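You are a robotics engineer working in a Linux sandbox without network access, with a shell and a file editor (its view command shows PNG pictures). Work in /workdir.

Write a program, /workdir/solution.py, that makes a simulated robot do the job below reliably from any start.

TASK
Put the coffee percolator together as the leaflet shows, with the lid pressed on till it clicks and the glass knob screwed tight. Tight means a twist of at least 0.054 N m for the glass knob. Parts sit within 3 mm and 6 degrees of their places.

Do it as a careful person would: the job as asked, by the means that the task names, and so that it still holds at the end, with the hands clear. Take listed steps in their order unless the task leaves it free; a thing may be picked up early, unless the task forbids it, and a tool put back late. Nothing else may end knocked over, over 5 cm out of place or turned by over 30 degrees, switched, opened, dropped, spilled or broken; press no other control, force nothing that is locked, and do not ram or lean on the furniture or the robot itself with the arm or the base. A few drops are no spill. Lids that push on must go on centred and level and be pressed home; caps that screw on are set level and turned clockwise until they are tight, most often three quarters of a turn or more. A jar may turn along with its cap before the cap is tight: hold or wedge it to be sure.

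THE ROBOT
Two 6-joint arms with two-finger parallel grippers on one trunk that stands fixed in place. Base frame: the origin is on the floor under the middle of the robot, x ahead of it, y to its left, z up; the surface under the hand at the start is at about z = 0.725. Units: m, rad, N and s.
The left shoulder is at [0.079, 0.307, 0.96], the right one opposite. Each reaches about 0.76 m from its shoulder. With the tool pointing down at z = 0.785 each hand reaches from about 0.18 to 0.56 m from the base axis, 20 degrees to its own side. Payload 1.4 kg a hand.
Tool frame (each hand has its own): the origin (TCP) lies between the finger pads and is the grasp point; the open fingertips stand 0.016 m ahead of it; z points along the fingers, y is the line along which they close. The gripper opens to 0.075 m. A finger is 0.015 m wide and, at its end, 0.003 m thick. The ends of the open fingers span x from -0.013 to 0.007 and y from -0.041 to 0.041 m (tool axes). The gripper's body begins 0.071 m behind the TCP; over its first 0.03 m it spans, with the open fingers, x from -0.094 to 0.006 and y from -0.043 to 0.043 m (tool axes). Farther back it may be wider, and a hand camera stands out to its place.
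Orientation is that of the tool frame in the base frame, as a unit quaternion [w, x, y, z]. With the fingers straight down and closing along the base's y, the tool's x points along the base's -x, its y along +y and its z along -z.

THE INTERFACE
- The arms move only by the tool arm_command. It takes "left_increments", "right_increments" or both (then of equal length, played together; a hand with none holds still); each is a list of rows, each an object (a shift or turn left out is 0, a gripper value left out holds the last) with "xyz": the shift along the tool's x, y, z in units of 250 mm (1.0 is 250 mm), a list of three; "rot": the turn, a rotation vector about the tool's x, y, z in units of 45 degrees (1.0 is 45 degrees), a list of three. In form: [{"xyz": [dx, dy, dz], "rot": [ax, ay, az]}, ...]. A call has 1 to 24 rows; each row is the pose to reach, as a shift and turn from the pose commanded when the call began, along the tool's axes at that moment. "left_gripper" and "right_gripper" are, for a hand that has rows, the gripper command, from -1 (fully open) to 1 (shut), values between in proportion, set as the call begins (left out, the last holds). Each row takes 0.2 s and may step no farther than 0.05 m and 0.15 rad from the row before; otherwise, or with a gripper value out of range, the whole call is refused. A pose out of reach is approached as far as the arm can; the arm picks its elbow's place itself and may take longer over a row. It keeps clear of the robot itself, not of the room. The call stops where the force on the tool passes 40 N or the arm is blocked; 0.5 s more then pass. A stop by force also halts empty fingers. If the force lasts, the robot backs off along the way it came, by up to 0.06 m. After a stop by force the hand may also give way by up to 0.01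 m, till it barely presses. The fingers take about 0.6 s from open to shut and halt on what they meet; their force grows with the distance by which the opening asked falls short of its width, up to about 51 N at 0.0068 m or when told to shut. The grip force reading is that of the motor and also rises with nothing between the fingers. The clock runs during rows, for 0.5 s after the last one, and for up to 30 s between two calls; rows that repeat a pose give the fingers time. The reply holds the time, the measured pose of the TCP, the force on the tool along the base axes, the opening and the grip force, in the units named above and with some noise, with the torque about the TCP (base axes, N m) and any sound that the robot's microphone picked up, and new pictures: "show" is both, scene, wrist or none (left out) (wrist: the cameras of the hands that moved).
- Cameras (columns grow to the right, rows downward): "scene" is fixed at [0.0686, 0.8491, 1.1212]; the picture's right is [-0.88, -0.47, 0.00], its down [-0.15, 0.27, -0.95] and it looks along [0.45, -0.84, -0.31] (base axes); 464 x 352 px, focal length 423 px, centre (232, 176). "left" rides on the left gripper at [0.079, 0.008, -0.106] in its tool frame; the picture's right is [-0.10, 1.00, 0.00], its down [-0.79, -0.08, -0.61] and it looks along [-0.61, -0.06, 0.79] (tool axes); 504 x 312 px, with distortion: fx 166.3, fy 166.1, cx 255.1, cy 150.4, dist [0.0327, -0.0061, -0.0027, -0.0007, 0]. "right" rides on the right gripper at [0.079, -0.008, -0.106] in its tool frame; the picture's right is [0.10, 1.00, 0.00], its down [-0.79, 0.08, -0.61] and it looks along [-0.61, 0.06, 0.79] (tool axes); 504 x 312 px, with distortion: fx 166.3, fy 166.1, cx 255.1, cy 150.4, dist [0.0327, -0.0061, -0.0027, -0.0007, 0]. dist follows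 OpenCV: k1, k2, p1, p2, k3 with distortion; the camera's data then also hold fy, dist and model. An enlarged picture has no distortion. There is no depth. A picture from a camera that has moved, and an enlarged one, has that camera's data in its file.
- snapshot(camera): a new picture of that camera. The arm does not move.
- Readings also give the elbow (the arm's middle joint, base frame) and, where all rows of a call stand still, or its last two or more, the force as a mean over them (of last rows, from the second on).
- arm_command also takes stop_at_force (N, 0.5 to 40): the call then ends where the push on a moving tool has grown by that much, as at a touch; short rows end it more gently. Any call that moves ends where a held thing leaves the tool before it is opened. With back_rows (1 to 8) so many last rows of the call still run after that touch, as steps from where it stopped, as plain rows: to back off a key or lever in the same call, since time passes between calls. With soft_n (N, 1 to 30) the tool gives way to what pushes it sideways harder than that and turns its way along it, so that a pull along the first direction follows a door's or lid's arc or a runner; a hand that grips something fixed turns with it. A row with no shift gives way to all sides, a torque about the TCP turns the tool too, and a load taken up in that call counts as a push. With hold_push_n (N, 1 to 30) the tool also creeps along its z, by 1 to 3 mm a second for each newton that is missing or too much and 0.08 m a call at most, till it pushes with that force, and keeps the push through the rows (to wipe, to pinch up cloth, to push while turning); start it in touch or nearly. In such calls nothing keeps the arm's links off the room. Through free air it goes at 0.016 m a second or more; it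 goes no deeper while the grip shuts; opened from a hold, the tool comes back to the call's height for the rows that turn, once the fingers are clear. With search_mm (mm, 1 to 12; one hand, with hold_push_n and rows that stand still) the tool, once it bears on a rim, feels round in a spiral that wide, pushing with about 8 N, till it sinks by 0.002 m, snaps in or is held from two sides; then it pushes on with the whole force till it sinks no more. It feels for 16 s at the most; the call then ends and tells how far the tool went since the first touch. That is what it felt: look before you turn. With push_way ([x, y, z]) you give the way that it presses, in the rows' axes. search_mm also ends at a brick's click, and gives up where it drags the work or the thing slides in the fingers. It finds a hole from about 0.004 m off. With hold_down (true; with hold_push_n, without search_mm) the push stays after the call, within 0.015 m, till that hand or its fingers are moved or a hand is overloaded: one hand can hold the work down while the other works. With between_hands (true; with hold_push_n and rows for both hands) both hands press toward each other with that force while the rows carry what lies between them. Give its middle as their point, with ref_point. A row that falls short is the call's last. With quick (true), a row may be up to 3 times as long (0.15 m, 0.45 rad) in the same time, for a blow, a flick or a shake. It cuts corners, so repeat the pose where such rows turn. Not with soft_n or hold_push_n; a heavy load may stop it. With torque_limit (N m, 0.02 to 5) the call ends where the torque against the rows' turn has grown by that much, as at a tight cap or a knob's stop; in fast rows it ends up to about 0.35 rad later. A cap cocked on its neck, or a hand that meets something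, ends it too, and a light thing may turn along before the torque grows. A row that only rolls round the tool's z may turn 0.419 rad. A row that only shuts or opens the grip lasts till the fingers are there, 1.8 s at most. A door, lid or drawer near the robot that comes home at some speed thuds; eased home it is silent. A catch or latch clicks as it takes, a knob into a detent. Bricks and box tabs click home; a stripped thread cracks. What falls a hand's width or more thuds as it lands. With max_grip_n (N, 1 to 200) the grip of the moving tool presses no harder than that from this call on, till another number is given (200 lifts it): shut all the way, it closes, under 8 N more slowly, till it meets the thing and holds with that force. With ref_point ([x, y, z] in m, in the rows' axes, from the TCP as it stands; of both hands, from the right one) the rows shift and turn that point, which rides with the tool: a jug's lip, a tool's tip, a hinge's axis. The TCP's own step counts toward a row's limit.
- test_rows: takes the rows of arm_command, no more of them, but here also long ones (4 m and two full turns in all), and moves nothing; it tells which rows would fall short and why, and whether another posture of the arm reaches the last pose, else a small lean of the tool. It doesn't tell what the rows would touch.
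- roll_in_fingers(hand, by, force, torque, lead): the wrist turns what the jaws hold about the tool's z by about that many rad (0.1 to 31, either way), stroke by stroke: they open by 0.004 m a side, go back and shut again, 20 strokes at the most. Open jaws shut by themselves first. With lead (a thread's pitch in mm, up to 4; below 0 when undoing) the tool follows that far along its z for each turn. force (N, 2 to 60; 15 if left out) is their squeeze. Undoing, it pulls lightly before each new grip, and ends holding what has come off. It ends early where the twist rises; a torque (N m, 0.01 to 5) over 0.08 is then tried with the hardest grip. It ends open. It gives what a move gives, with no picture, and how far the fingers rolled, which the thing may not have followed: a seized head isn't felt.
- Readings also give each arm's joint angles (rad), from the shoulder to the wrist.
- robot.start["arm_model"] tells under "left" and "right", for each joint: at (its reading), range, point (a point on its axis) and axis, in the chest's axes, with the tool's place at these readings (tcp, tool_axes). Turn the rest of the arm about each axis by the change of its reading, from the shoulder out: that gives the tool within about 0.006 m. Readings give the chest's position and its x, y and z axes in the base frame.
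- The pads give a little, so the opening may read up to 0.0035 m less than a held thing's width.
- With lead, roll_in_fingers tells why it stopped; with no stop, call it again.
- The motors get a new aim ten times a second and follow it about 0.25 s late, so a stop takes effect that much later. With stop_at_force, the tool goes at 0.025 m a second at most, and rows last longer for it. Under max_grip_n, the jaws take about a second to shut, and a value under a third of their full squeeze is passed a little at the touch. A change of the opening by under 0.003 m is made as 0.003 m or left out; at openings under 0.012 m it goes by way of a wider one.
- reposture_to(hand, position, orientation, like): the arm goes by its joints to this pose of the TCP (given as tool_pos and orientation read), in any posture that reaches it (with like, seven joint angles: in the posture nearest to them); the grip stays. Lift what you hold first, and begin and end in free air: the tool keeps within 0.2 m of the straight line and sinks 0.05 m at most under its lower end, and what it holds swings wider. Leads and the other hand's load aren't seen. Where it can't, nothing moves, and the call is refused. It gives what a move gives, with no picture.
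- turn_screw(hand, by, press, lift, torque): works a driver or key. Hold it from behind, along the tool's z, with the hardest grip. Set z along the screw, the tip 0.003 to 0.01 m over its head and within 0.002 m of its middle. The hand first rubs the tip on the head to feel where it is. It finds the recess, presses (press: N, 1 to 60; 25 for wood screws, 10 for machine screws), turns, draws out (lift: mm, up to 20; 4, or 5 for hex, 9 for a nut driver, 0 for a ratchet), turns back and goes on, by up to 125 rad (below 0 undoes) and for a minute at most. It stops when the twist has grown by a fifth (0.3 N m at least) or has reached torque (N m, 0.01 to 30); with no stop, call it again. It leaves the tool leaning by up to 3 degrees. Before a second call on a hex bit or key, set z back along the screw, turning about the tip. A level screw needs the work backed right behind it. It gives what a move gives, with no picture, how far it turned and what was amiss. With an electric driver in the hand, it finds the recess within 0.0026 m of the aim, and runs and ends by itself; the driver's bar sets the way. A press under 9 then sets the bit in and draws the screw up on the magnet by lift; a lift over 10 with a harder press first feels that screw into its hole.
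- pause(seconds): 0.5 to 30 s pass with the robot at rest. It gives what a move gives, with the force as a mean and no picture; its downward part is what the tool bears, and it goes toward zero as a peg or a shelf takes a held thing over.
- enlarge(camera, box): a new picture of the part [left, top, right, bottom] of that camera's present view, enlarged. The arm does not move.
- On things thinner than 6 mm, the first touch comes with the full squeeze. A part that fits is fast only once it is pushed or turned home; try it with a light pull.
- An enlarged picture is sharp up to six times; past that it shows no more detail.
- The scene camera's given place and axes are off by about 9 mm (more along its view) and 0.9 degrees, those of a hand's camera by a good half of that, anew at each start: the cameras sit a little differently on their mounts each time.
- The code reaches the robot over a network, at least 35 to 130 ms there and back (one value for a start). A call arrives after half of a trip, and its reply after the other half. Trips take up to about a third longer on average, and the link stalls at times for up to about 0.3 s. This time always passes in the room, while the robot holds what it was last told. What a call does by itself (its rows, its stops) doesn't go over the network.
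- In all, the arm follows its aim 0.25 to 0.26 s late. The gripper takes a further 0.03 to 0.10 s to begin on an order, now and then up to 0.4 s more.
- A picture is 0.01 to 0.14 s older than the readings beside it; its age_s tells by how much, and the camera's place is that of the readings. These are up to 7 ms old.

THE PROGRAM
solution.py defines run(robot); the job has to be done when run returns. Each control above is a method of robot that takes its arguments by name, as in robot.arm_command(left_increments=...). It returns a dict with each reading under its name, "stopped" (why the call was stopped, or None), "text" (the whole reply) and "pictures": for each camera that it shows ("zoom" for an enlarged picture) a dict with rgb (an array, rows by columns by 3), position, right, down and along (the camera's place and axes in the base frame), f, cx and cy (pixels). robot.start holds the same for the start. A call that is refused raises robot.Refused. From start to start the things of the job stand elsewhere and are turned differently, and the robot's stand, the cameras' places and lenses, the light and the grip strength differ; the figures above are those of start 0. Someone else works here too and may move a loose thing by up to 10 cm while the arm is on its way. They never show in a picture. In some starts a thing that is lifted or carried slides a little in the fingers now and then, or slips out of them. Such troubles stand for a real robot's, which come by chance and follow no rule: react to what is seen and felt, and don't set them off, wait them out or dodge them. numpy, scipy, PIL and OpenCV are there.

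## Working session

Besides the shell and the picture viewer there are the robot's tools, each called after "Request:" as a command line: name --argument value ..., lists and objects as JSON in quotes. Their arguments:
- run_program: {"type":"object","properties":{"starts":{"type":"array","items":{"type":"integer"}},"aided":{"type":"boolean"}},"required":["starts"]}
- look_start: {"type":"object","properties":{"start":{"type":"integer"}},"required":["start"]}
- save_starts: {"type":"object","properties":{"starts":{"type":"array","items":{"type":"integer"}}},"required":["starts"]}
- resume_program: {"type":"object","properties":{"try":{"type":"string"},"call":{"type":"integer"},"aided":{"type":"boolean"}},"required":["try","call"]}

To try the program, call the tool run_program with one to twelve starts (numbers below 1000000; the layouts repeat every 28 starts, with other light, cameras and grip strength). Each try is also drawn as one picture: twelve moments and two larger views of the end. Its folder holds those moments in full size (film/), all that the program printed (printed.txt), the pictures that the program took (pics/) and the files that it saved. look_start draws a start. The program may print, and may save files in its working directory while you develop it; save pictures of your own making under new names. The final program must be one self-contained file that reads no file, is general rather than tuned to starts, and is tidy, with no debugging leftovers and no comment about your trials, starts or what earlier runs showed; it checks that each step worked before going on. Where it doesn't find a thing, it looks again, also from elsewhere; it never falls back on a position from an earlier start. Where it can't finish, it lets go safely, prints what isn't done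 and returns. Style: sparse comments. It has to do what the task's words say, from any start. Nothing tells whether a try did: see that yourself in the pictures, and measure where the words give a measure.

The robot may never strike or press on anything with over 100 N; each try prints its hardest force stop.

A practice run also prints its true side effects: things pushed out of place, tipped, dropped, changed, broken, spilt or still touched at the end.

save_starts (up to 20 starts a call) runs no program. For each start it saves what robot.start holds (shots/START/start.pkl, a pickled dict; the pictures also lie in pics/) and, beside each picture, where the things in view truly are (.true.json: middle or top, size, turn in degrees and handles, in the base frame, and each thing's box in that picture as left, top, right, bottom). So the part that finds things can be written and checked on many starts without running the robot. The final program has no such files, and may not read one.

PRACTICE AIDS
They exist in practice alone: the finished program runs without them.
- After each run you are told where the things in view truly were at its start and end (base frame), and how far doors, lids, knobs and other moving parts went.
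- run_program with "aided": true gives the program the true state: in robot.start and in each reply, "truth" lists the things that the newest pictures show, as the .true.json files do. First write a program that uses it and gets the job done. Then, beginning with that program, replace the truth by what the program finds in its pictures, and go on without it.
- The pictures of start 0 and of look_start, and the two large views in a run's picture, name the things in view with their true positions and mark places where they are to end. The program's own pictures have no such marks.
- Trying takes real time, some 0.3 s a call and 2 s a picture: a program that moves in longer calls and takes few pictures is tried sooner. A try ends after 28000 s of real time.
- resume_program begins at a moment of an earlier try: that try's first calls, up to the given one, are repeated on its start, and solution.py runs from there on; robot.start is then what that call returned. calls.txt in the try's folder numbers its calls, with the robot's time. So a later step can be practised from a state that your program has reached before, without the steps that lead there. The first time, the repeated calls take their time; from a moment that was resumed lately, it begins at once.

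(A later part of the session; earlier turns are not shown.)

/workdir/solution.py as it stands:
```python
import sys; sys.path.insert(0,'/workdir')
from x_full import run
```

View /workdir/v/a.jpg

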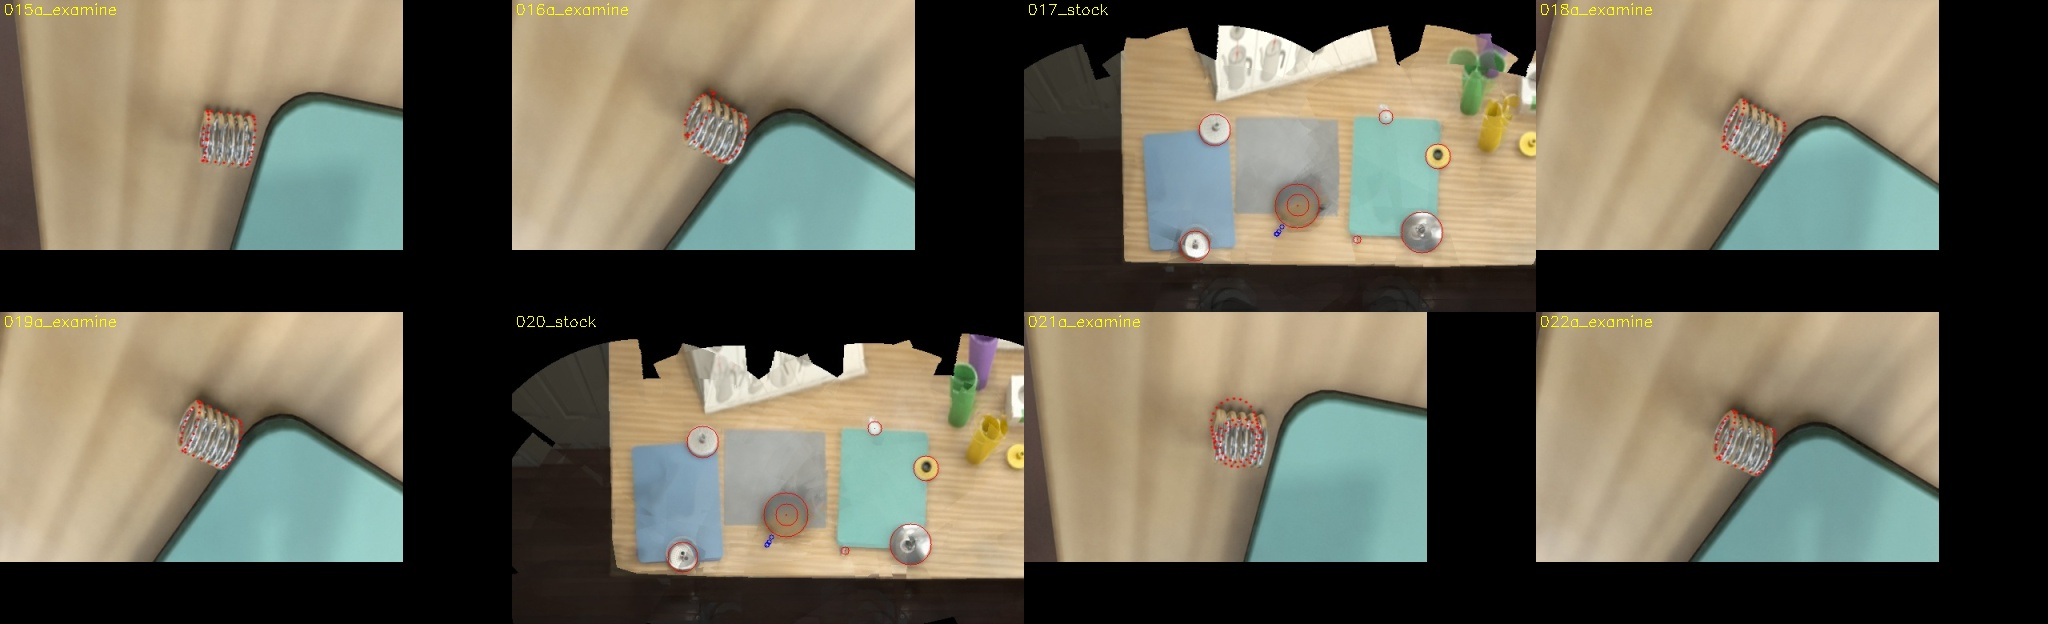

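```bash
cd /workdir && ls && wc -l src/*.py && cat build.sh use.sh x_full.py
```

```text
__pycache__
build.sh
core.py
det.pkl
fin.pkl
mont.py
nt.sh
parts.pkl
pics
runs
shots
solution.py
src
start0
tr.py
use.sh
v
x_ba.py
x_ba2.py
x_ba3.py
x_collect.py
x_d1.py
x_d2.py
x_d3.py
x_d4.py
x_d5.py
x_data.py
x_dev.py
x_dim.py
x_e1.py
x_e2.py
x_e3.py
x_fin.py
x_full.py
x_hys.py
x_k1.py
x_k2.py
x_k3.py
x_lib.py
x_m1.py
x_p1.py
x_run.py
x_s1.py
x_show.py
x_side.py
x_t1.py
x_t10.py
x_t11.py
x_t12.py
x_t13.py
x_t14.py
x_t2.py
x_t3.py
x_t4.py
x_t5.py
x_t6.py
x_t7.py
x_t8.py
x_t9.py
  164 src/a_base.py
  189 src/b_view.py
  234 src/c1_fit.py
   43 src/c1b_mount.py
   42 src/c2_parts.py
  152 src/d_arm.py
  349 src/e_world.py
  102 src/f_find.py
  258 src/g_hands.py
  271 src/h_job.py
   30 src/i_run.py
 1834 total
cd /workdir; cat src/*.py > core.py
cd /workdir; ./build.sh; printf "import sys; sys.path.insert(0,'/workdir')\nfrom $1 import run\n" > solution.py
from x_run import *
def run(robot):
    robot,J=begin(robot,3000)
    try: J.assemble(); builtins.print('done')
    except Exception as e: print(traceback.format_exc()); builtins.print('FAILED',repr(e)[:150])
```

```bash
cd /workdir && cat src/a_base.py src/d_arm.py
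```

```text
"""Assemble a coffee percolator: stem, spring, basket, filter disc, spreader plate, lid, knob."""
from collections import namedtuple
from copy import copy

import cv2
import numpy as np
from scipy.linalg import block_diag
from scipy.spatial.transform import Rotation

cv2.setNumThreads(1)
MM = 1e-3
TABLE = 0.725
BOARD = TABLE + 8 * MM
UP = np.array([0.0, 0.0, 1.0])
HANDS = ("left", "right")
TIP = np.array([0.0, 0.0, 0.016])

Pose = namedtuple("Pose", "p R")
STILL = Pose(np.zeros(3), np.eye(3))


class Trouble(Exception):
    """A step did not work."""


# ---------------------------------------------------------------- geometry

def norm(v):
    return np.linalg.norm(v, axis=-1)


def unit(v):
    return v / np.maximum(norm(v), 1e-12)[..., None]


def turn(rotvec):
    return Rotation.from_rotvec(rotvec).as_matrix()


def rotvec(R):
    return Rotation.from_matrix(R).as_rotvec()


def angle(a, b):
    return np.degrees(np.arctan2(norm(np.cross(a, b)), np.sum(a * b, -1)))


def swing(a, b):
    """The least rotation that takes direction a to direction b."""
    side = np.cross(a, b)
    return turn((unit(side) if norm(side) > 1e-9 else np.array([1.0, 0, 0])) * np.radians(angle(a, b)))


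def level(way):
    return np.stack([np.cos(way), np.sin(way), 0 * way], -1)


def compose(a, b):
    return Pose(a.p + b.p @ a.R.T, a.R @ b.R)


def carried(poses, points):
    return poses.p[..., None, :] + points @ np.swapaxes(poses.R, -1, -2)


def invert(a):
    return Pose(-a.p @ a.R, a.R.T)


def shifted(a, by):
    return Pose(a.p + by, a.R)


def about(point, spin):
    """The motion that turns things about this point."""
    return Pose(point - turn(spin) @ point, turn(spin))


def tool_axes(way, pitch, roll=0.0):
    """Fingers down, leaning by pitch (degrees) toward this way (rad)."""
    return (turn(np.multiply.outer(way, UP)) @ turn(np.multiply.outer(np.radians(180 - pitch), [0, 1, 0]))
            @ turn(UP * np.radians(roll)))


def combinations(*values):
    return [v.ravel() for v in np.meshgrid(*values, indexing="ij")]


# ---------------------------------------------------------------- kinematics

SHOULDER = {"left": np.array([0.06, 0.3, 0.96]), "right": np.array([0.06, -0.3, 0.96])}
OFFSET, UPPER, FORE, CRANK, WRIST = 0.02, 0.264, 0.2522, 0.2402, 0.074
HAND = np.array([0.0443, 0.0, 0.1662])
LOW = np.array([-1.7, -1.2, 0.55, -1.536, 0.1, -2.059])
HIGH = np.array([1.7, 2.059, 2.8, 1.536, 3.04, 2.059])


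def heading(hand, p):
    return np.arctan2(p[1] - SHOULDER[hand][1], p[0] - SHOULDER[hand][0])


def forward(hand, q):
    out, side = np.array([np.cos(q[0]), np.sin(q[0]), 0]), np.array([-np.sin(q[0]), np.cos(q[0]), 0])
    upper, fore, wrist = (out * np.sin(t) + UP * np.cos(t) for t in (q[1], q[1] + q[2] - CRANK, q[1] + q[2] + q[3]))
    z = wrist * np.sin(q[4]) - side * np.cos(q[4])
    x = np.cross(side, wrist)
    x = x * np.cos(q[5]) + np.cross(z, x) * np.sin(q[5])
    R = np.stack([x, np.cross(z, x), z], 1)
    return Pose(SHOULDER[hand] + OFFSET * out + UPPER * upper + FORE * fore + WRIST * wrist + R @ HAND, R)


def inverse(hand, pose):
    """Joint angles for one pose or a stack of poses; out of reach, the elbow comes out straight."""
    p, R = pose
    w, z = p - R @ HAND - SHOULDER[hand], R[..., 2]
    yaw = np.arctan2(w[..., 1], w[..., 0])
    out = np.stack([np.cos(yaw), np.sin(yaw), 0 * yaw], -1)
    side = np.cross(UP, out)
    t = np.arctan2(np.sum(z * out, -1), z[..., 2]) % (2 * np.pi)
    r, h = np.sum(w * out, -1) - OFFSET - WRIST * np.sin(t), w[..., 2] - WRIST * np.cos(t)
    bend = np.arccos(np.clip((r * r + h * h - UPPER ** 2 - FORE ** 2) / (2 * UPPER * FORE), -1, 1))
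    lift = np.arctan2(r, h) - np.arctan2(FORE * np.sin(bend), UPPER + FORE * np.cos(bend))
    x = unit(np.cross(side, z))
    roll = np.arctan2(np.sum(np.cross(x, R[..., 0]) * z, -1), np.sum(x * R[..., 0], -1))
    across = np.arccos(np.clip(-np.sum(z * side, -1), -1, 1))
    return np.stack([yaw, lift, bend + CRANK, t - lift - bend - CRANK, across, roll], -1)


def joint_margin(q):
    return np.minimum(q - LOW, HIGH - q).min(-1)


def sag(q):
    """Lever arms of the hand's weight about the three pitch joints."""
    wrist = 0.12 * np.sin(q[..., 1] + q[..., 2] + q[..., 3])
    elbow = wrist + FORE * np.sin(q[..., 1] + q[..., 2] - CRANK)
    return np.stack([0 * wrist, elbow + UPPER * np.sin(q[..., 1]), elbow, wrist, 0 * wrist, 0 * wrist], -1)


class Calibration:
    """How one arm and its camera truly lie: joint offsets, sag, the camera's turn and shift on its mount."""
    MEAN = np.r_[np.zeros(6), 0.04, 0.025, 0.06, np.zeros(6)]
    SPREAD = np.r_[0.02, 0.015, 0.015, 0.04, 0.03, 0.03, [0.015] * 3, [0.006] * 3, [0.005] * 3]

    def __init__(self, hand, mount):
        self.hand, self.given_mount, self.values = hand, mount, self.MEAN.copy()
        self.local = STILL  # what is left over near the present place of work

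    def error(self, q):
        return self.values[:6] + np.r_[0, self.values[6:9], 0, 0] * sag(q)

    def true(self, read):
        q = inverse(self.hand, read)
        rest = compose(invert(forward(self.hand, q)), read)
        return compose(self.local, compose(forward(self.hand, q + self.error(q)), rest))

    def joints(self, true):
        q = inverse(self.hand, compose(invert(self.local), true))
        return q - self.error(q - self.error(q))

    def mount(self):
        """The camera in the tool frame; its turn is taken about the fingertips, which it sees."""
        R = turn(self.values[9:12])
        return compose(Pose(self.values[12:] + TIP - R @ TIP, R), self.given_mount)


# ---------------------------------------------------------------- motion

OPEN = 0.075


class Arm:
    """One arm, moved in true poses."""

    def __init__(self, rig, hand):
        self.rig, self.hand = rig, hand
        self.lens = rig.reply["pictures"][hand]
        self.calibration = Calibration(hand, compose(invert(self.read()), camera_pose(self.lens)))
        self.held = None  # a body in the tool frame

    @property
    def other(self):
        return next(arm for arm in self.rig.arms.values() if arm is not self)

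    def reading(self, name):
        return self.rig.reply[f"{self.hand}_{name}"]

    def read(self):
        w, x, y, z = self.reading("orientation")
        return Pose(np.array(self.reading("tool_pos"), float), Rotation.from_quat([x, y, z, w]).as_matrix())

    def pose(self):
        return self.calibration.true(self.read())

    def gap(self):
        return self.reading("finger_gap")

    def load(self):
        return self.held.moved(self.pose())

    def rows(self, path):
        """Rows that lead from the present reading through these joint angles."""
        here = invert(self.read())
        steps = [compose(here, forward(self.hand, q)) for q in path]
        return [{"xyz": (s.p / 0.25).tolist(), "rot": (rotvec(s.R) / (np.pi / 4)).tolist()} for s in steps]

    def command(self, rows, **options):
        return self.rig.call("arm_command", **{f"{self.hand}_increments": rows}, **options)

    def follow(self, path):
        for k in range(0, len(path), 24):
            stopped = self.command(self.rows(path[k:k + 24]))["stopped"]
            if stopped:
                raise Trouble(stopped)
        short = compose(invert(self.read()), forward(self.hand, path[-1]))
        if norm(short.p) > 0.03 or norm(rotvec(short.R)) > 0.2:
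            raise Trouble("the hand fell short")

    def joint_path(self, a, b, step=0.03):
        poses = [forward(self.hand, q) for q in np.linspace(a, b, 5)]
        rate = max(max(norm(v.p - u.p) / step, norm(rotvec(u.R.T @ v.R)) / 0.11) for u, v in zip(poses, poses[1:]))
        return list(np.linspace(a, b, int(4 * rate) + 2)[1:])

    def move(self, goal, step=0.015):
        """Go in a straight line."""
        p, R = self.pose()
        spin = rotvec(R.T @ goal.R)
        n = int(max(norm(goal.p - p) / step, norm(spin) / 0.1)) + 1
        poses = [Pose(p + (goal.p - p) * k / n, R @ turn(spin * k / n)) for k in range(1, n + 1)]
        self.follow([self.calibration.joints(pose) for pose in poses])

    def settle(self, goal, tolerance=0.5 * MM, step=0.015, point=np.zeros(3)):
        """Bring this point of the tool to its goal. The joints stick and slip, so small errors are taken by halves."""
        for k in range(6):
            here = self.pose()
            miss, spin = carried(goal, point[None])[0] - carried(here, point[None])[0], rotvec(here.R.T @ goal.R)
            if norm(miss * [1, 1, 0.5]) < tolerance and norm(spin) < 0.02:
                return
            if k > 1 and norm(miss) > 6 * MM:
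                self.move(shifted(here, -2 * miss))
                raise Trouble("the hand is held up")
            share = 1 if norm(miss) > 2.5 * MM else 0.55
            self.move(Pose(here.p + share * (goal.p - here.p), here.R @ turn(share * spin)), step)

    def press(self, force, rows=5, way=-UP):
        reply = self.command([{}] * rows, hold_push_n=force, push_way=(way @ self.pose().R).tolist())
        note('press', force, reply['stopped'], self.pose().p, self.reading('ft_force'), reply.get('heard'))
        return reply

    def grip(self, gap, force=200):
        command = float(np.clip(1 - 2 * gap / OPEN, -1, 1))
        self.command([{}] * 6, **{f"{self.hand}_gripper": command}, max_grip_n=force)

    def view(self, picture):
        view = View(picture, self.calibration, self.gap())
        view.other_hand = self.other.pose(), self.other.gap()
        return view

    def snapshot(self):
        return self.view(self.rig.call("snapshot", camera=self.hand)["pictures"][self.hand])

    def zoom(self, points, room=0.0):
        """An enlarged picture that holds these points, with some room around them."""
        wide = self.view(self.lens)
        wide.read = self.read()
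        wide.place()
        points = np.atleast_2d(points)
        uv, pad = wide.project(points), room / abs(wide.pixel(points.mean(0)))
        low, high = np.clip(uv.min(0) - pad, 0, wide.size), np.clip(uv.max(0) + pad, 0, wide.size)
        half = wide.size / 2 * np.clip(((high - low) / wide.size).max(), 1 / 6, 1)
        middle = np.clip((low + high) / 2, half, wide.size - half)
        box = [int(round(v)) for v in (*(middle - half), *(middle + half))]
        return self.view(self.rig.call("enlarge", camera=self.hand, box=box)["pictures"]["zoom"])

    def correct(self, motion):
        """Take up what was learnt about where the hand truly is."""
        self.calibration.local = compose(motion, self.calibration.local)


class Rig:
    """The robot with its latest readings."""

    def __init__(self, robot):
        self.robot, self.reply = robot, robot.start
        self.arms = {hand: Arm(self, hand) for hand in HANDS}

    def call(self, name, **arguments):
        try:
            reply = getattr(self.robot, name)(**arguments)
        except self.robot.Refused as refusal:
            raise Trouble(str(refusal)) from refusal
        if "left_tool_pos" in reply:
            self.reply = reply
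        return reply

    def move_both(self, goals):
        for _ in range(4):
            paths = {arm: arm.joint_path(inverse(arm.hand, arm.read()), arm.calibration.joints(goal)) for arm, goal in goals.items()}
            n = max(len(path) for path in paths.values()) + 1
            rows = {f"{arm.hand}_increments": arm.rows((path + path[-1:] * n)[:min(n, 24)]) for arm, path in paths.items()}
            if self.call("arm_command", **rows)["stopped"]:
                raise Trouble("an arm was stopped on its way")
            if n <= 24:
                return


# Where the hands look from: reach, bearing away from the middle (degrees), height, pitch, roll.
SURVEY = [(0.22, 0, 0.95, -8, 0), (0.24, -30, 0.94, 10, 55), (0.36, -20, 0.94, -3, 0), (0.46, -8, 0.95, 16, -35),
          (0.40, 2, 1.00, 12, 0), (0.45, 12, 0.94, 12, 35), (0.35, 16, 0.94, -3, 0), (0.27, 18, 0.95, 20, -55)]
PARK = (0.24, 12, 0.98, 5, 0)


def survey_pose(hand, reach, bearing, height, pitch, roll):
    side = 1 if hand == "left" else -1
    way = np.radians(bearing) * side
    return Pose(SHOULDER[hand] * [1, 1, 0] + reach * level(way) + height * UP, tool_axes(way, pitch, roll * side))
```

```bash
cd /workdir && cat src/b_view.py src/c1_fit.py src/c1b_mount.py src/c2_parts.py
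```

```text
# ---------------------------------------------------------------- pictures

def camera_pose(picture):
    u, _, v = np.linalg.svd(np.stack([picture[k] for k in ("right", "down", "along")], 1))
    return Pose(np.array(picture["position"], float), u @ v)


def log_tones(rgb):
    return np.log(rgb.astype(np.float32) + 20)


class View:
    """A hand camera's picture, placed by the arm's calibration."""

    def __init__(self, picture, calibration, gap):
        self.rgb, self.calibration, self.gap = picture["rgb"], calibration, gap
        self.f = np.array([picture["f"], picture.get("fy", picture["f"])])
        self.centre = np.array([picture["cx"], picture["cy"]]) - 0.5
        self.dist = picture.get("dist")
        self.size = np.array(self.rgb.shape[1::-1])
        self.read = compose(camera_pose(picture), invert(calibration.given_mount))
        self.layers, self.smoothed = log_tones(self.rgb), {}
        self.other_hand = None
        self.place()

    def place(self):
        self.tool = self.calibration.true(self.read)
        self.p, self.R = compose(self.tool, self.calibration.mount())

    def project(self, points):
        c = (points - self.p) @ self.R
        xy = np.clip(c[..., :2] / np.maximum(c[..., 2:], 1e-4), -2.2, 2.2)
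        if self.dist is not None:
            k1, k2, p1, p2, _ = self.dist
            x, y = xy[..., 0], xy[..., 1]
            r = x * x + y * y
            g = 1 + k1 * r + k2 * r * r
            xy = np.stack([x * g + 2 * p1 * x * y + p2 * (r + 2 * x * x),
                           y * g + p1 * (r + 2 * y * y) + 2 * p2 * x * y], -1)
        return xy * self.f + self.centre

    def contains(self, uv, margin=2):
        return ((uv >= margin) & (uv < self.size - 1 - margin)).all(-1)

    def pixel(self, point):
        """The width that one pixel covers at this point."""
        return (point - self.p) @ self.R[:, 2] / self.f[0]

    def tones(self, sigma):
        sigma = round(sigma, 1)
        if sigma not in self.smoothed:
            self.smoothed = dict(list(self.smoothed.items())[-4:])
            self.smoothed[sigma] = cv2.GaussianBlur(self.layers, (0, 0), sigma)
        return self.smoothed[sigma]

    def with_texture(self, size):
        """This view with one more layer, in which a pattern finer than size (px) shows as a solid."""
        view, grey = copy(self), self.layers.mean(2)
        disc = cv2.getStructuringElement(cv2.MORPH_ELLIPSE, (int(np.clip(size, 2, 60)) | 1,) * 2)
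        contrast = cv2.morphologyEx(grey, cv2.MORPH_CLOSE, disc) - cv2.morphologyEx(grey, cv2.MORPH_OPEN, disc)
        view.layers, view.smoothed = np.dstack([self.layers, np.clip(contrast, 0.2, 0.8)]), {}
        return view

    def unblocked(self):
        """A mask of the pixels that the hand does not cover."""
        mask = np.full(self.rgb.shape[:2], 255, np.uint8)
        for piece in hand_pieces(self.gap):
            uv = self.project(self.tool.p + piece @ self.tool.R.T)
            cv2.fillConvexPoly(mask, cv2.convexHull(uv.astype(np.int32)), 0)
        return cv2.erode(mask, np.ones((9, 9), np.uint8), borderValue=0)


def sample(image, uv, mode=cv2.INTER_LINEAR):
    uv = uv.astype(np.float32)
    return cv2.remap(image, uv[..., 0], uv[..., 1], mode)


# Sections through a finger: place along the tool's z, far edge, near edge, thickness.
FINGER = MM * np.array([[16, -8, 6, 3], [-14, -37, 6, 8], [-40, -62, 7, 17], [-60, -96, 7, 23], [-71, -96, 7, 23]])


def hand_pieces(gap):
    """The fingers and the gripper's body as convex pieces in the tool frame."""
    pieces = [np.array([[x, side * (gap / 2 + y), z] for z, far, near, thick in FINGER[k:k + 2]
                        for x in (far, near) for y in (0, thick)])
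              for side in (-1, 1) for k in range(len(FINGER) - 1)]
    return pieces + [np.array([[x, y, z] for x in (-0.094, 0.008) for y in (-0.05, 0.05) for z in (-0.068, -0.13)])]


class Map:
    """A level grid onto which pictures are laid."""

    def __init__(self, low, high, step):
        self.low, self.step = np.array(low), step
        self.xy = np.stack(np.meshgrid(*(np.arange(a, b, step) for a, b in zip(low, high)), indexing="ij"), -1)

    def points(self, z):
        return np.dstack([self.xy, np.full(self.xy.shape[:2], z)])

    def lay(self, view, z):
        uv = view.project(self.points(z))
        return sample(view.rgb, uv, cv2.INTER_CUBIC), sample(view.unblocked(), uv, cv2.INTER_NEAREST) > 0

    def mosaic(self, views):
        """The median of the views' tones at the height of the boards, and where there is any."""
        layers = []
        for view in views:
            rgb, seen = self.lay(view, BOARD)
            seen &= norm(self.points(BOARD) - view.p) < 0.55
            layers.append(np.where(seen[..., None], log_tones(rgb), np.inf))
        layers = np.sort(layers, 0)
        count = np.isfinite(layers).sum(0, keepdims=True)
        tones = sum(np.take_along_axis(layers, np.maximum(k, 0), 0)[0] for k in ((count - 1) // 2, count // 2)) / 2
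        return np.where(count[0] > 0, tones, 3).astype(np.float32), count[0, ..., 0] > 0

    def pick(self, layer, points):
        cell = np.clip((points[..., :2] - self.low) / self.step + 0.5, 0, np.array(layer.shape[:2]) - 1).astype(int)
        return layer[cell[..., 0], cell[..., 1]]

    def place(self, columns_rows):
        return self.low + np.asarray(columns_rows)[..., ::-1] * self.step


# ---------------------------------------------------------------- calibration from the table's texture

def table_features(view):
    grid = Map(view.p[:2] - [0.25, 0.45], view.p[:2] + [0.5, 0.45], 1.2 * MM)
    rgb, seen = grid.lay(view, TABLE)
    seen &= norm(grid.points(TABLE) - view.p) < 0.6
    grey = cv2.cvtColor(rgb, cv2.COLOR_RGB2GRAY)
    grey = cv2.convertScaleAbs(grey, alpha=120 / max(np.median(grey[seen]), 10))
    keys, marks = cv2.SIFT_create(900, contrastThreshold=0.008, edgeThreshold=15).detectAndCompute(
        grey, cv2.erode(seen.astype(np.uint8), np.ones((9, 9), np.uint8)))
    if len(keys) < 12:
        return None
    xy = grid.place([k.pt for k in keys])
    return xy, unit((np.c_[xy, np.full(len(xy), TABLE)] - view.p) @ view.R), marks


def match_features(a, b):
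    pairs = np.array([(m.queryIdx, m.trainIdx) for m, n in cv2.BFMatcher().knnMatch(a[2], b[2], k=2)
                      if m.distance < 0.8 * n.distance and norm(a[0][m.queryIdx] - b[0][m.trainIdx]) < 0.08])
    if len(pairs) < 12:
        return []
    _, good = cv2.findHomography(a[0][pairs[:, 0]], b[0][pairs[:, 1]], cv2.RANSAC, 3 * MM)
    if good is None or good.sum() < 12:
        return []
    pairs = pairs[good[:, 0] > 0]
    return [(a[1][i], b[1][j]) for i, j in pairs[::len(pairs) // 50 + 1]]


def calibrate(views, calibrations):
    """Set the arms' errors so that all pictures agree on the table top. Returns the misfit that is left."""
    features = [table_features(v) for v in views]
    matches = [(i, j, a, b) for i in range(len(views)) for j in range(i) if features[i] and features[j]
               for a, b in match_features(features[i], features[j])]
    if len(matches) < 200:
        return np.inf
    first, second, ray_a, ray_b = (np.array(column) for column in zip(*matches))
    mean, spread = np.array([c.values for c in calibrations]), np.tile(Calibration.SPREAD, (len(calibrations), 1))
    spread[:, 9:] = [0.003] * 3 + [0.2 * MM] * 3

    def misfit(x):
        for c, values in zip(calibrations, mean + spread * x.reshape(mean.shape)):
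            c.values = values
        for v in views:
            v.place()
        p, R = np.array([v.p for v in views]), np.array([v.R for v in views])
        spots, ranges = [], 0
        for index, ray in ((first, ray_a), (second, ray_b)):
            d = np.einsum("nij,nj->ni", R[index], ray)
            t = (TABLE - p[index, 2]) / d[:, 2]
            spots.append((p[index] + d * t[:, None])[:, :2])
            ranges = ranges + t
        slip = (spots[0] - spots[1]) * (0.7 / ranges)[:, None] / MM
        # A feature above the table slips along this way only, so the two ways are weighed apart.
        way = unit((p[first, :2] - spots[0]) / (p[first, 2:] - TABLE) - (p[second, :2] - spots[0]) / (p[second, 2:] - TABLE))
        return np.r_[np.sum(slip * way, 1), slip[:, 0] * way[:, 1] - slip[:, 1] * way[:, 0]]

    x = np.zeros(mean.size)
    for k in range(14):
        r = misfit(x)
        if k % 4 == 0:
            J = np.stack([(misfit(x + 0.01 * e) - r) / 0.01 for e in np.eye(len(x))], 1)
        w = 0.03 / (1 + (r / max(0.7, 20 * 0.65 ** k)) ** 2)
        x -= np.linalg.solve(J.T @ (J * w[:, None]) + np.eye(len(x)), J.T @ (w * r) + x)
    return np.median(np.abs(misfit(x))) * MM


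# ---------------------------------------------------------------- fitting round parts to edges

class Shape:
    """A solid of revolution (mm): its section, the circles that show as edges, the walls that show in outline."""
    GRAIN = 0.25 * MM
    PAD = 160

    def __init__(self, name, section, circles=(), walls=(), grips=(), blur=0.0, texture=0.0, clear=False, underside=()):
        self.name, self.blur, self.texture, self.clear = name, blur * MM, texture * MM, clear
        self.underside = MM * np.array(underside or circles)
        self.section, self.circles, self.walls, self.grips = (np.array(v, float) * MM for v in (section, circles, walls, grips))
        self.radius, self.height = self.section.max(0)
        air = np.ones((int(self.height / self.GRAIN) + 2 * self.PAD, int(self.radius / self.GRAIN) + self.PAD), np.uint8)
        cv2.fillPoly(air, [np.round(self.section / self.GRAIN + [0, self.PAD]).astype(np.int32)], 0)
        self.field = cv2.distanceTransform(air, cv2.DIST_L2, 5) * self.GRAIN

    def distance(self, local):
        """How far these points are from the solid: 0 inside, and too little beyond 40 mm."""
        r, z = np.hypot(local[..., 0], local[..., 1]) / self.GRAIN + 0.5, local[..., 2] / self.GRAIN + self.PAD + 0.5
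        row, column = np.clip(z, 0, len(self.field) - 1), np.minimum(r, self.field.shape[1] - 1)
        return self.field[row.astype(int), column.astype(int)] + 0.7 * self.GRAIN * np.hypot(z - row, r - column)

    def edges(self, eye):
        """Points, tangents and outward nudges of all edges as seen from this point, in the shape's frame."""
        points, tangents, nudges = [], [], []
        for r, z in self.circles if eye[2] > 0 else self.underside:
            a = np.linspace(0, 2 * np.pi, int(12 + 1500 * r), endpoint=False)
            points.append(r * level(a) + z * UP)
            tangents.append(level(a + np.pi / 2))
            nudges.append(np.zeros((len(a), 3)))
        for r0, z0, r1, z1 in self.walls:
            c = (r0 + (r1 - r0) * (eye[2] - z0) / (z1 - z0)) / max(norm(eye[:2]), 1e-6)
            for side in (-1, 1) if abs(c) < 0.95 else ():
                out = level(np.arctan2(eye[1], eye[0]) + side * np.arccos(c))
                foot, top = r0 * out + z0 * UP, r1 * out + z1 * UP
                n = int(np.clip(norm(top - foot) / (2.5 * MM), 4, 24))
                points.append(foot + (top - foot) * ((np.arange(n) + 0.5) / n)[:, None])
                tangents.append(np.tile(unit(top - foot), (n, 1)))
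                nudges.append(np.tile(0.5 * MM * out, (n, 1)))
        return np.vstack(points), np.vstack(tangents), np.vstack(nudges)


class Body:
    """A shape at a place: p is the middle of its foot."""

    def __init__(self, shape, p, axis=UP, score=0.0):
        self.shape, self.p, self.axis, self.score = shape, np.array(p, float), unit(np.array(axis, float)), score
        self.R = swing(UP, self.axis)

    def at(self, height):
        return self.p + height * self.axis

    @property
    def middle(self):
        return self.at(self.shape.height / 2)

    @property
    def top(self):
        return self.at(self.shape.height)

    @property
    def tilt(self):
        return angle(self.axis, UP)

    @property
    def lying(self):
        return 45 < self.tilt < 135

    @property
    def lowest(self):
        r, z = self.shape.section.T
        return self.p[2] + (z * self.axis[2] - r * norm(self.axis[:2])).min()

    def moved(self, motion):
        return Body(self.shape, motion.p + motion.R @ self.p, motion.R @ self.axis, self.score)

    def shifted(self, by):
        return Body(self.shape, self.p + by, self.axis, self.score)

    def set_on(self, z):
        return self.shifted((z - self.lowest) * UP)

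    def distance(self, points):
        return self.shape.distance((points - self.p) @ self.R)

    def hull(self):
        ring = level(np.linspace(0, 2 * np.pi, 16, endpoint=False))
        return self.p + np.vstack([r * ring + z * UP for r, z in self.shape.section]) @ self.R.T

    def outline(self, view, others=()):
        """The edge points that this view can show, with their tangents."""
        points, tangents, nudges = (v @ self.R.T for v in self.shape.edges((view.p - self.p) @ self.R))
        points = points + self.p
        rays = (points + nudges)[:, None] + unit(view.p - points)[:, None] * np.arange(MM, 0.11, 0.6 * MM)[:, None]
        blocked = np.zeros(len(points), bool)
        for tool, gap in filter(None, [(view.tool, view.gap), view.other_hand]):
            blocked |= in_fingers((rays[:, ::3] - tool.p) @ tool.R, gap, 1.2 * MM).any(1)
        for body in (*others, self):
            if not body.shape.clear:
                blocked |= (body.distance(rays) == 0).sum(1) > 1
        return points[~blocked], tangents[~blocked]


def in_fingers(local, gap, room):
    x, y, z = local[..., 0], np.abs(local[..., 1]) - gap / 2, local[..., 2]
    far, near, thick = (np.interp(-z, -FINGER[:, 0], FINGER[:, k]) for k in (1, 2, 3))
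    return (z < FINGER[0, 0] + room) & (x > far - room) & (x < near + room) & (y > -room) & (y < thick + room)


def normals(view, points, tangents):
    uv = view.project(points)
    along = unit(view.project(points + 1e-4 * tangents) - uv)
    return uv, along[:, ::-1] * [1, -1]


def directions(tones, sigma):
    """Edge directions as doubled angles, with a strength that levels off."""
    gx, gy = (cv2.Sobel(tones, cv2.CV_32F, dx, 1 - dx, scale=sigma / 8) for dx in (1, 0))
    xx, yy, xy = (gx * gx).mean(2), (gy * gy).mean(2), (gx * gy).mean(2)
    return np.dstack([xx - yy, 2 * xy]) / (xx + yy + 0.03 ** 2)[..., None]


def edge_field(view, sigma):
    return directions(view.tones(sigma), sigma)


def sweep(view, field, points, tangents, shifts):
    """How well the outline lies on edges after each shift."""
    keep = slice(None, None, len(points) // 130 + 1)
    points, tangents = points[keep], tangents[keep]
    n = normals(view, points, tangents)[1]
    doubled = np.c_[n[:, 0] ** 2 - n[:, 1] ** 2, 2 * n[:, 0] * n[:, 1]]
    uv = view.project(points + shifts[:, None])
    return (sample(field, uv) * doubled).sum(2).mean(1)


def find_edges(view, points, tangents, reach, sigma):
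    """For each point: its normal, the offset (px) to the best edge along it, and that edge's strength."""
    uv, n = normals(view, points, tangents)
    step = sigma / 2
    s = np.arange(-int(reach / step) - 3, int(reach / step) + 4) * step
    tones = view.tones(0.8 * sigma)
    strip = sum(sample(tones, (uv + n[:, ::-1] * [t, -t] * sigma)[:, None] + n[:, None] * s[:, None]) for t in (-2, 0, 2)) / 3
    slope = np.sqrt(((strip[:, 2:] - strip[:, :-2]) ** 2).mean(2))
    before, here, after = slope[:, :-2], slope[:, 1:-1], slope[:, 2:]
    strength = here ** 2 / (here ** 2 + 0.03 ** 2) * ((here >= before) & (here > after))
    s = s[2:-2]
    k = np.arange(len(uv)), (strength * here ** 0.2 * np.exp(-(s / reach) ** 2)).argmax(1)
    bend = np.minimum(2 * (before[k] - 2 * here[k] + after[k]), -1e-9)
    offset = s[k[1]] + step * np.clip((before[k] - after[k]) / bend, -0.5, 0.5)
    return uv, n, offset, strength[k] * view.contains(uv, 3)


# How far a guess may be off: in a plane and out of it, each as a shift (m) and a tilt (degrees).
Doubt = namedtuple("Doubt", "shift tilt off_shift off_tilt normal", defaults=(90, UP))


def refine(body, views, doubt, reach=2 * MM, others=(), prior=None):
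    """Pull a body onto the edges in the views."""
    prior = prior or body
    pivot = body.shape.height / 2
    for width in reach * np.array([1, 0.7, 0.45, 0.3, 0.15, 0, 0]):
        data, found, total = [], 0.0, 0
        for view in views:
            points, tangents = body.outline(view, others)
            pixel = view.pixel(body.middle)
            if len(points) < 8 or pixel <= 0:
                continue
            fine = max(1.0, body.shape.blur / pixel)
            span = max(width / pixel, 2.2 * fine)
            uv, n, offset, strength = find_edges(view, points, tangents, span, max(1.0, span / 5))
            motions = [*np.eye(3), *(np.cross(e, points - body.at(pivot)) for e in body.R.T[:2])]
            J = np.stack([((view.project(points + 1e-5 * m) - uv) * n).sum(1) / 1e-5 for m in motions], 1)
            data.append((J, offset, strength, span))
            found += (strength * np.exp(-(offset / (1.5 * fine)) ** 2)).sum()
            total += max(view.contains(uv, 3).sum(), 0.6 * len(uv))
        if not data:
            return Body(body.shape, body.p, body.axis)
        across, hinge = np.outer(doubt.normal, doubt.normal), np.cross(doubt.normal, prior.axis) @ body.R[:, :2]
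        stiffness = block_diag((np.eye(3) - across) / doubt.shift ** 2 + across / doubt.off_shift ** 2,
                               np.eye(2) / np.radians(doubt.tilt) ** 2 + np.outer(hinge, hinge) / np.radians(doubt.off_tilt) ** 2)
        off = np.r_[body.at(pivot) - prior.at(pivot), np.cross(prior.axis, body.axis) @ body.R[:, :2]]
        x = np.zeros(5)
        for _ in range(4):
            H, g = stiffness, -stiffness @ off
            for J, offset, strength, span in data:
                w = 0.3 * strength / ((0.3 * span) ** 2 + (offset - J @ x) ** 2)
                H, g = H + J.T @ (J * w[:, None]), g + J.T @ (w * offset)
            x = np.linalg.solve(H, g)
        axis = turn(body.R[:, :2] @ x[3:]) @ body.axis
        body = Body(body.shape, body.at(pivot) + x[:3] - pivot * axis, axis, found / total)
    return body


def peaks(scores, places, apart, count):
    chosen = []
    for k in np.argsort(-scores)[:2000]:
        if not chosen or norm(places[chosen] - places[k]).min() > apart:
            chosen.append(k)
            if len(chosen) == count:
                break
    return chosen


def grid(reach, step):
    axes = [np.arange(-int(r / step), int(r / step) + 1) * step for r in reach]
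    return np.stack(np.meshgrid(*axes, indexing="ij"), -1).reshape(-1, 3)


def locate(guesses, views, doubt, others=(), starts=3):
    """The best fit near any of these guesses."""
    if guesses[0].shape.texture:
        views = [v.with_texture(guesses[0].shape.texture / v.pixel(guesses[0].middle)) for v in views]
    reach = 1.5 * np.array([doubt.shift, doubt.shift, doubt.off_shift])
    step = max(reach[0] / 12, 0.8 * MM)
    shifts = grid(reach / [1, 1, 2], step) * [1, 1, 2] @ swing(UP, doubt.normal).T
    fields = [edge_field(v, np.clip(0.6 * step / v.pixel(guesses[0].middle), 1, 12)) for v in views]
    options = []
    for guess in guesses:
        outlines = [guess.outline(v, others) for v in views]
        scores = sum((sweep(v, f, *o, shifts) for v, f, o in zip(views, fields, outlines) if len(o[0]) > 8), 0 * shifts[:, 0])
        options += [(scores[k], guess, shifts[k]) for k in peaks(scores, shifts, 2.5 * step, starts)]
    options.sort(key=lambda option: -option[0])
    fits = [refine(guess.shifted(shift), views, doubt, max(1.5 * step, guess.shape.radius / 12), others, guess)
            for _, guess, shift in options[:starts + len(guesses) // 4]]
    return max(fits, key=lambda body: body.score)


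def follow_up(body, views, slight, great, others):
    """Fit a body that has most likely not moved: a fit farther off must be clearly better."""
    near, far = (locate([body], views, doubt, others) for doubt in (slight, great))
    return far if far.score > near.score + 0.06 else near


# ---------------------------------------------------------------- calibration of a camera's mount

# A finger's outline as its camera sees it (mm, y from the pad's face): along the pad, and along the back.
FINGER_OUTLINE = ([(6.7, 0.1, 16), (-4.1, 0.1, 16), (-15.3, 0.1, 4), (-23, 0.1, -8), (-31.9, 0.1, -24)],
                  [(6.7, 0.1, 16), (6.7, 2.9, 16), (6.7, 5, 4), (6.7, 7.75, -11.25), (6.7, 13.5, -25), (6.7, 18.9, -38)])


def finger_outline(view):
    lines = [(MM * np.array(line) + [0, view.gap / 2, 0]) * [1, side, 1] for line in FINGER_OUTLINE for side in (-1, 1)]
    pieces = [(a, b) for line in lines for a, b in zip(line, line[1:])]
    points = np.vstack([np.linspace(a, b, 9)[1:-1] for a, b in pieces])
    tangents = np.repeat([unit(b - a) for a, b in pieces], 7, 0)
    return view.tool.p + points @ view.tool.R.T, tangents @ view.tool.R.T


def calibrate_mount(views, calibration):
    """Place the camera on the hand so that the fingers show where they are. Returns the share of edges that fit."""
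    def place(x):
        calibration.values[9:] = Calibration.SPREAD[9:] * x
        for v in views:
            v.place()

    place(np.zeros(6))
    shifts = grid([15 * MM] * 3, MM)
    scores = sum(sweep(v, edge_field(v, 3), *finger_outline(v), shifts @ v.tool.R.T) for v in views)
    x = np.r_[0, 0, 0, -shifts[scores.argmax()] / Calibration.SPREAD[12:]]
    for reach in (12, 8, 6, 4, 3, 2.5, 2.5):
        place(x)
        edges = [find_edges(v, *finger_outline(v), reach, max(1, reach / 5)) for v in views]
        uv, n, offset, strength = (np.concatenate(column) for column in zip(*edges))
        J = []
        for e in 0.01 * np.eye(6):
            place(x + e)
            J.append(((np.vstack([v.project(finger_outline(v)[0]) for v in views]) - uv) * n).sum(1) / 0.01)
        J, step = np.array(J).T, np.zeros(6)
        for _ in range(4):
            w = 0.3 * strength / ((0.25 * reach) ** 2 + (offset - J @ step) ** 2)
            step = np.linalg.solve(J.T @ (J * w[:, None]) + np.eye(6), J.T @ (w * offset) - x)
        x += step
    place(x)
    return np.mean(strength * np.exp(-(offset / 1.5) ** 2))


# ---------------------------------------------------------------- the parts
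# A grip is its height on the part, the width there, and how far it lies behind the fingertips; the first is best.

POT = Shape("pot", [(0, 0), (52.4, 0), (47.5, 132), (48.1, 132), (48.1, 135), (45.1, 135), (49.5, 5), (0, 5)],
            [(48.1, 135), (45.1, 135), (52.4, 0)], [(52.4, 2, 47.5, 130)])
COVERED = Shape("pot", [(0, 0), (52.4, 0), (47.5, 132), (49.5, 134.3), (49.5, 136.3), (15.9, 148), (15.9, 161), (11.5, 161),
                        (11.5, 146), (0, 146)],
                [(49.5, 136.3), (15.9, 161), (11.5, 161), (15.9, 148), (52.4, 0)], [(52.4, 2, 47.5, 125), (15.9, 149, 15.9, 160)])
HANDLE = MM * np.array([(66, 121), (79, 118), (88, 104), (87, 85), (87, 67), (86, 50)])
SPOUT = MM * np.array([(-57, 45), (-64, 66), (-70, 88), (-77, 109), (-86, 126)])
STEM = Shape("pump stem", [(0, 0), (24, 0), (24, 1.5), (4.4, 11), (4.4, 58), (8.5, 58), (8.5, 60), (4.4, 60), (4.4, 139),
                           (3.3, 142), (0, 142)],
             [(24.1, 1), (8.5, 59.8), (2.3, 142)], [(4.45, 13, 4.45, 56), (4.45, 62, 4.45, 138)],
             [(126, 9, 10), (85, 9, 5), (110, 9, 3), (42, 9, 7), (1, 48, 7)])
SPRING = Shape("spring", [(5.6, 0), (7.1, 0), (7.1, 16), (5.6, 16)],
               [(7.1, 15), (5.6, 15), (7.1, 0.5)], [(7.1, 1, 7.1, 15)], [(13, 15, 3.5), (8, 15, 3), (8, 15, 1.5)],
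               blur=0.3, texture=4, underside=[(7.1, 1), (5.6, 1), (7.1, 15.5)])
BASKET = Shape("basket", [(5, 0), (31, 0), (33.9, 2.7), (34.9, 38), (35.9, 38), (35.9, 40), (33.2, 40), (32, 3), (7.5, 3),
                          (7.5, 34), (6.6, 37), (5, 37)],
               [(35.9, 40), (33.2, 40), (33.9, 2.7), (6.6, 37), (5, 37)], [(33.9, 4, 34.9, 37)], [(27, 15, 8)])
DISC = Shape("filter disc", [(9.4, 0), (28.4, 0), (28.4, 2.4), (12.3, 2.4), (12.3, 11), (9.4, 11)],
             [(28.4, 1.9), (12.3, 2.4), (12.3, 11), (9.4, 11)], [(12.3, 3, 12.3, 10)], [(8.5, 25, 2), (9.5, 25, 2)])
PLATE = Shape("spreader plate", [(5.2, 0), (31, 0), (31, 5), (37.4, 5), (37.4, 6.9), (8.9, 6.9), (8.9, 18), (6.5, 18), (5.2, 16.4)],
              [(37.4, 6.9), (8.9, 18), (5.2, 16.4), (8.9, 6.9)], [(8.9, 8, 8.9, 17)], [(14, 18, 3), (15, 18, 3)])
LID = Shape("lid", [(11.5, 18), (42, 6), (42, 0), (44.5, 0), (44.5, 6.3), (49.5, 6.3), (49.5, 8.3), (15.9, 20), (15.9, 33), (11.5, 33)],
            [(49.5, 8.3), (15.9, 33), (11.5, 33), (15.9, 20)], [(15.9, 21, 15.9, 32)], [(28, 32, 4), (29, 32, 4)])
KNOB = Shape("glass knob", [(0, 0), (10, 0), (10, 7), (15.4, 7), (15.3, 20), (11.5, 28), (5, 31), (0, 31)],
             [(10.1, 7), (15.4, 7), (11.5, 27.8)], [(15.4, 8, 15.3, 20), (15.3, 20, 11.5, 27.8)],
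             [(17, 31, 5), (15, 31, 5)], blur=0.5, clear=True, underside=[(10.6, 0), (10.6, 7), (15.4, 7), (4.8, 31)])
PARTS = (STEM, SPRING, BASKET, DISC, PLATE, LID, KNOB)
THREADED = (SPRING, BASKET, DISC, PLATE)
SEEN = 0.42  # the least score of a fit that counts as the part
TORQUE = 0.1  # N m, well over the 0.054 that counts as tight

# The height of each part's foot over the pot's foot once it is in place.
SEAT = {STEM: 4 * MM, SPRING: 65 * MM, BASKET: 81 * MM, DISC: 84 * MM, PLATE: 115 * MM, LID: 128 * MM, KNOB: 154 * MM}
# The same, where the part waits to be measured before it goes in.
STAGE = {STEM: 143 * MM, SPRING: 160 * MM, BASKET: 170 * MM, DISC: 170 * MM, PLATE: 172 * MM, LID: 165 * MM, KNOB: 180 * MM}
# How many degrees off a part may be when it is put down.
SLACK = {SPRING: 15, KNOB: 10}
```

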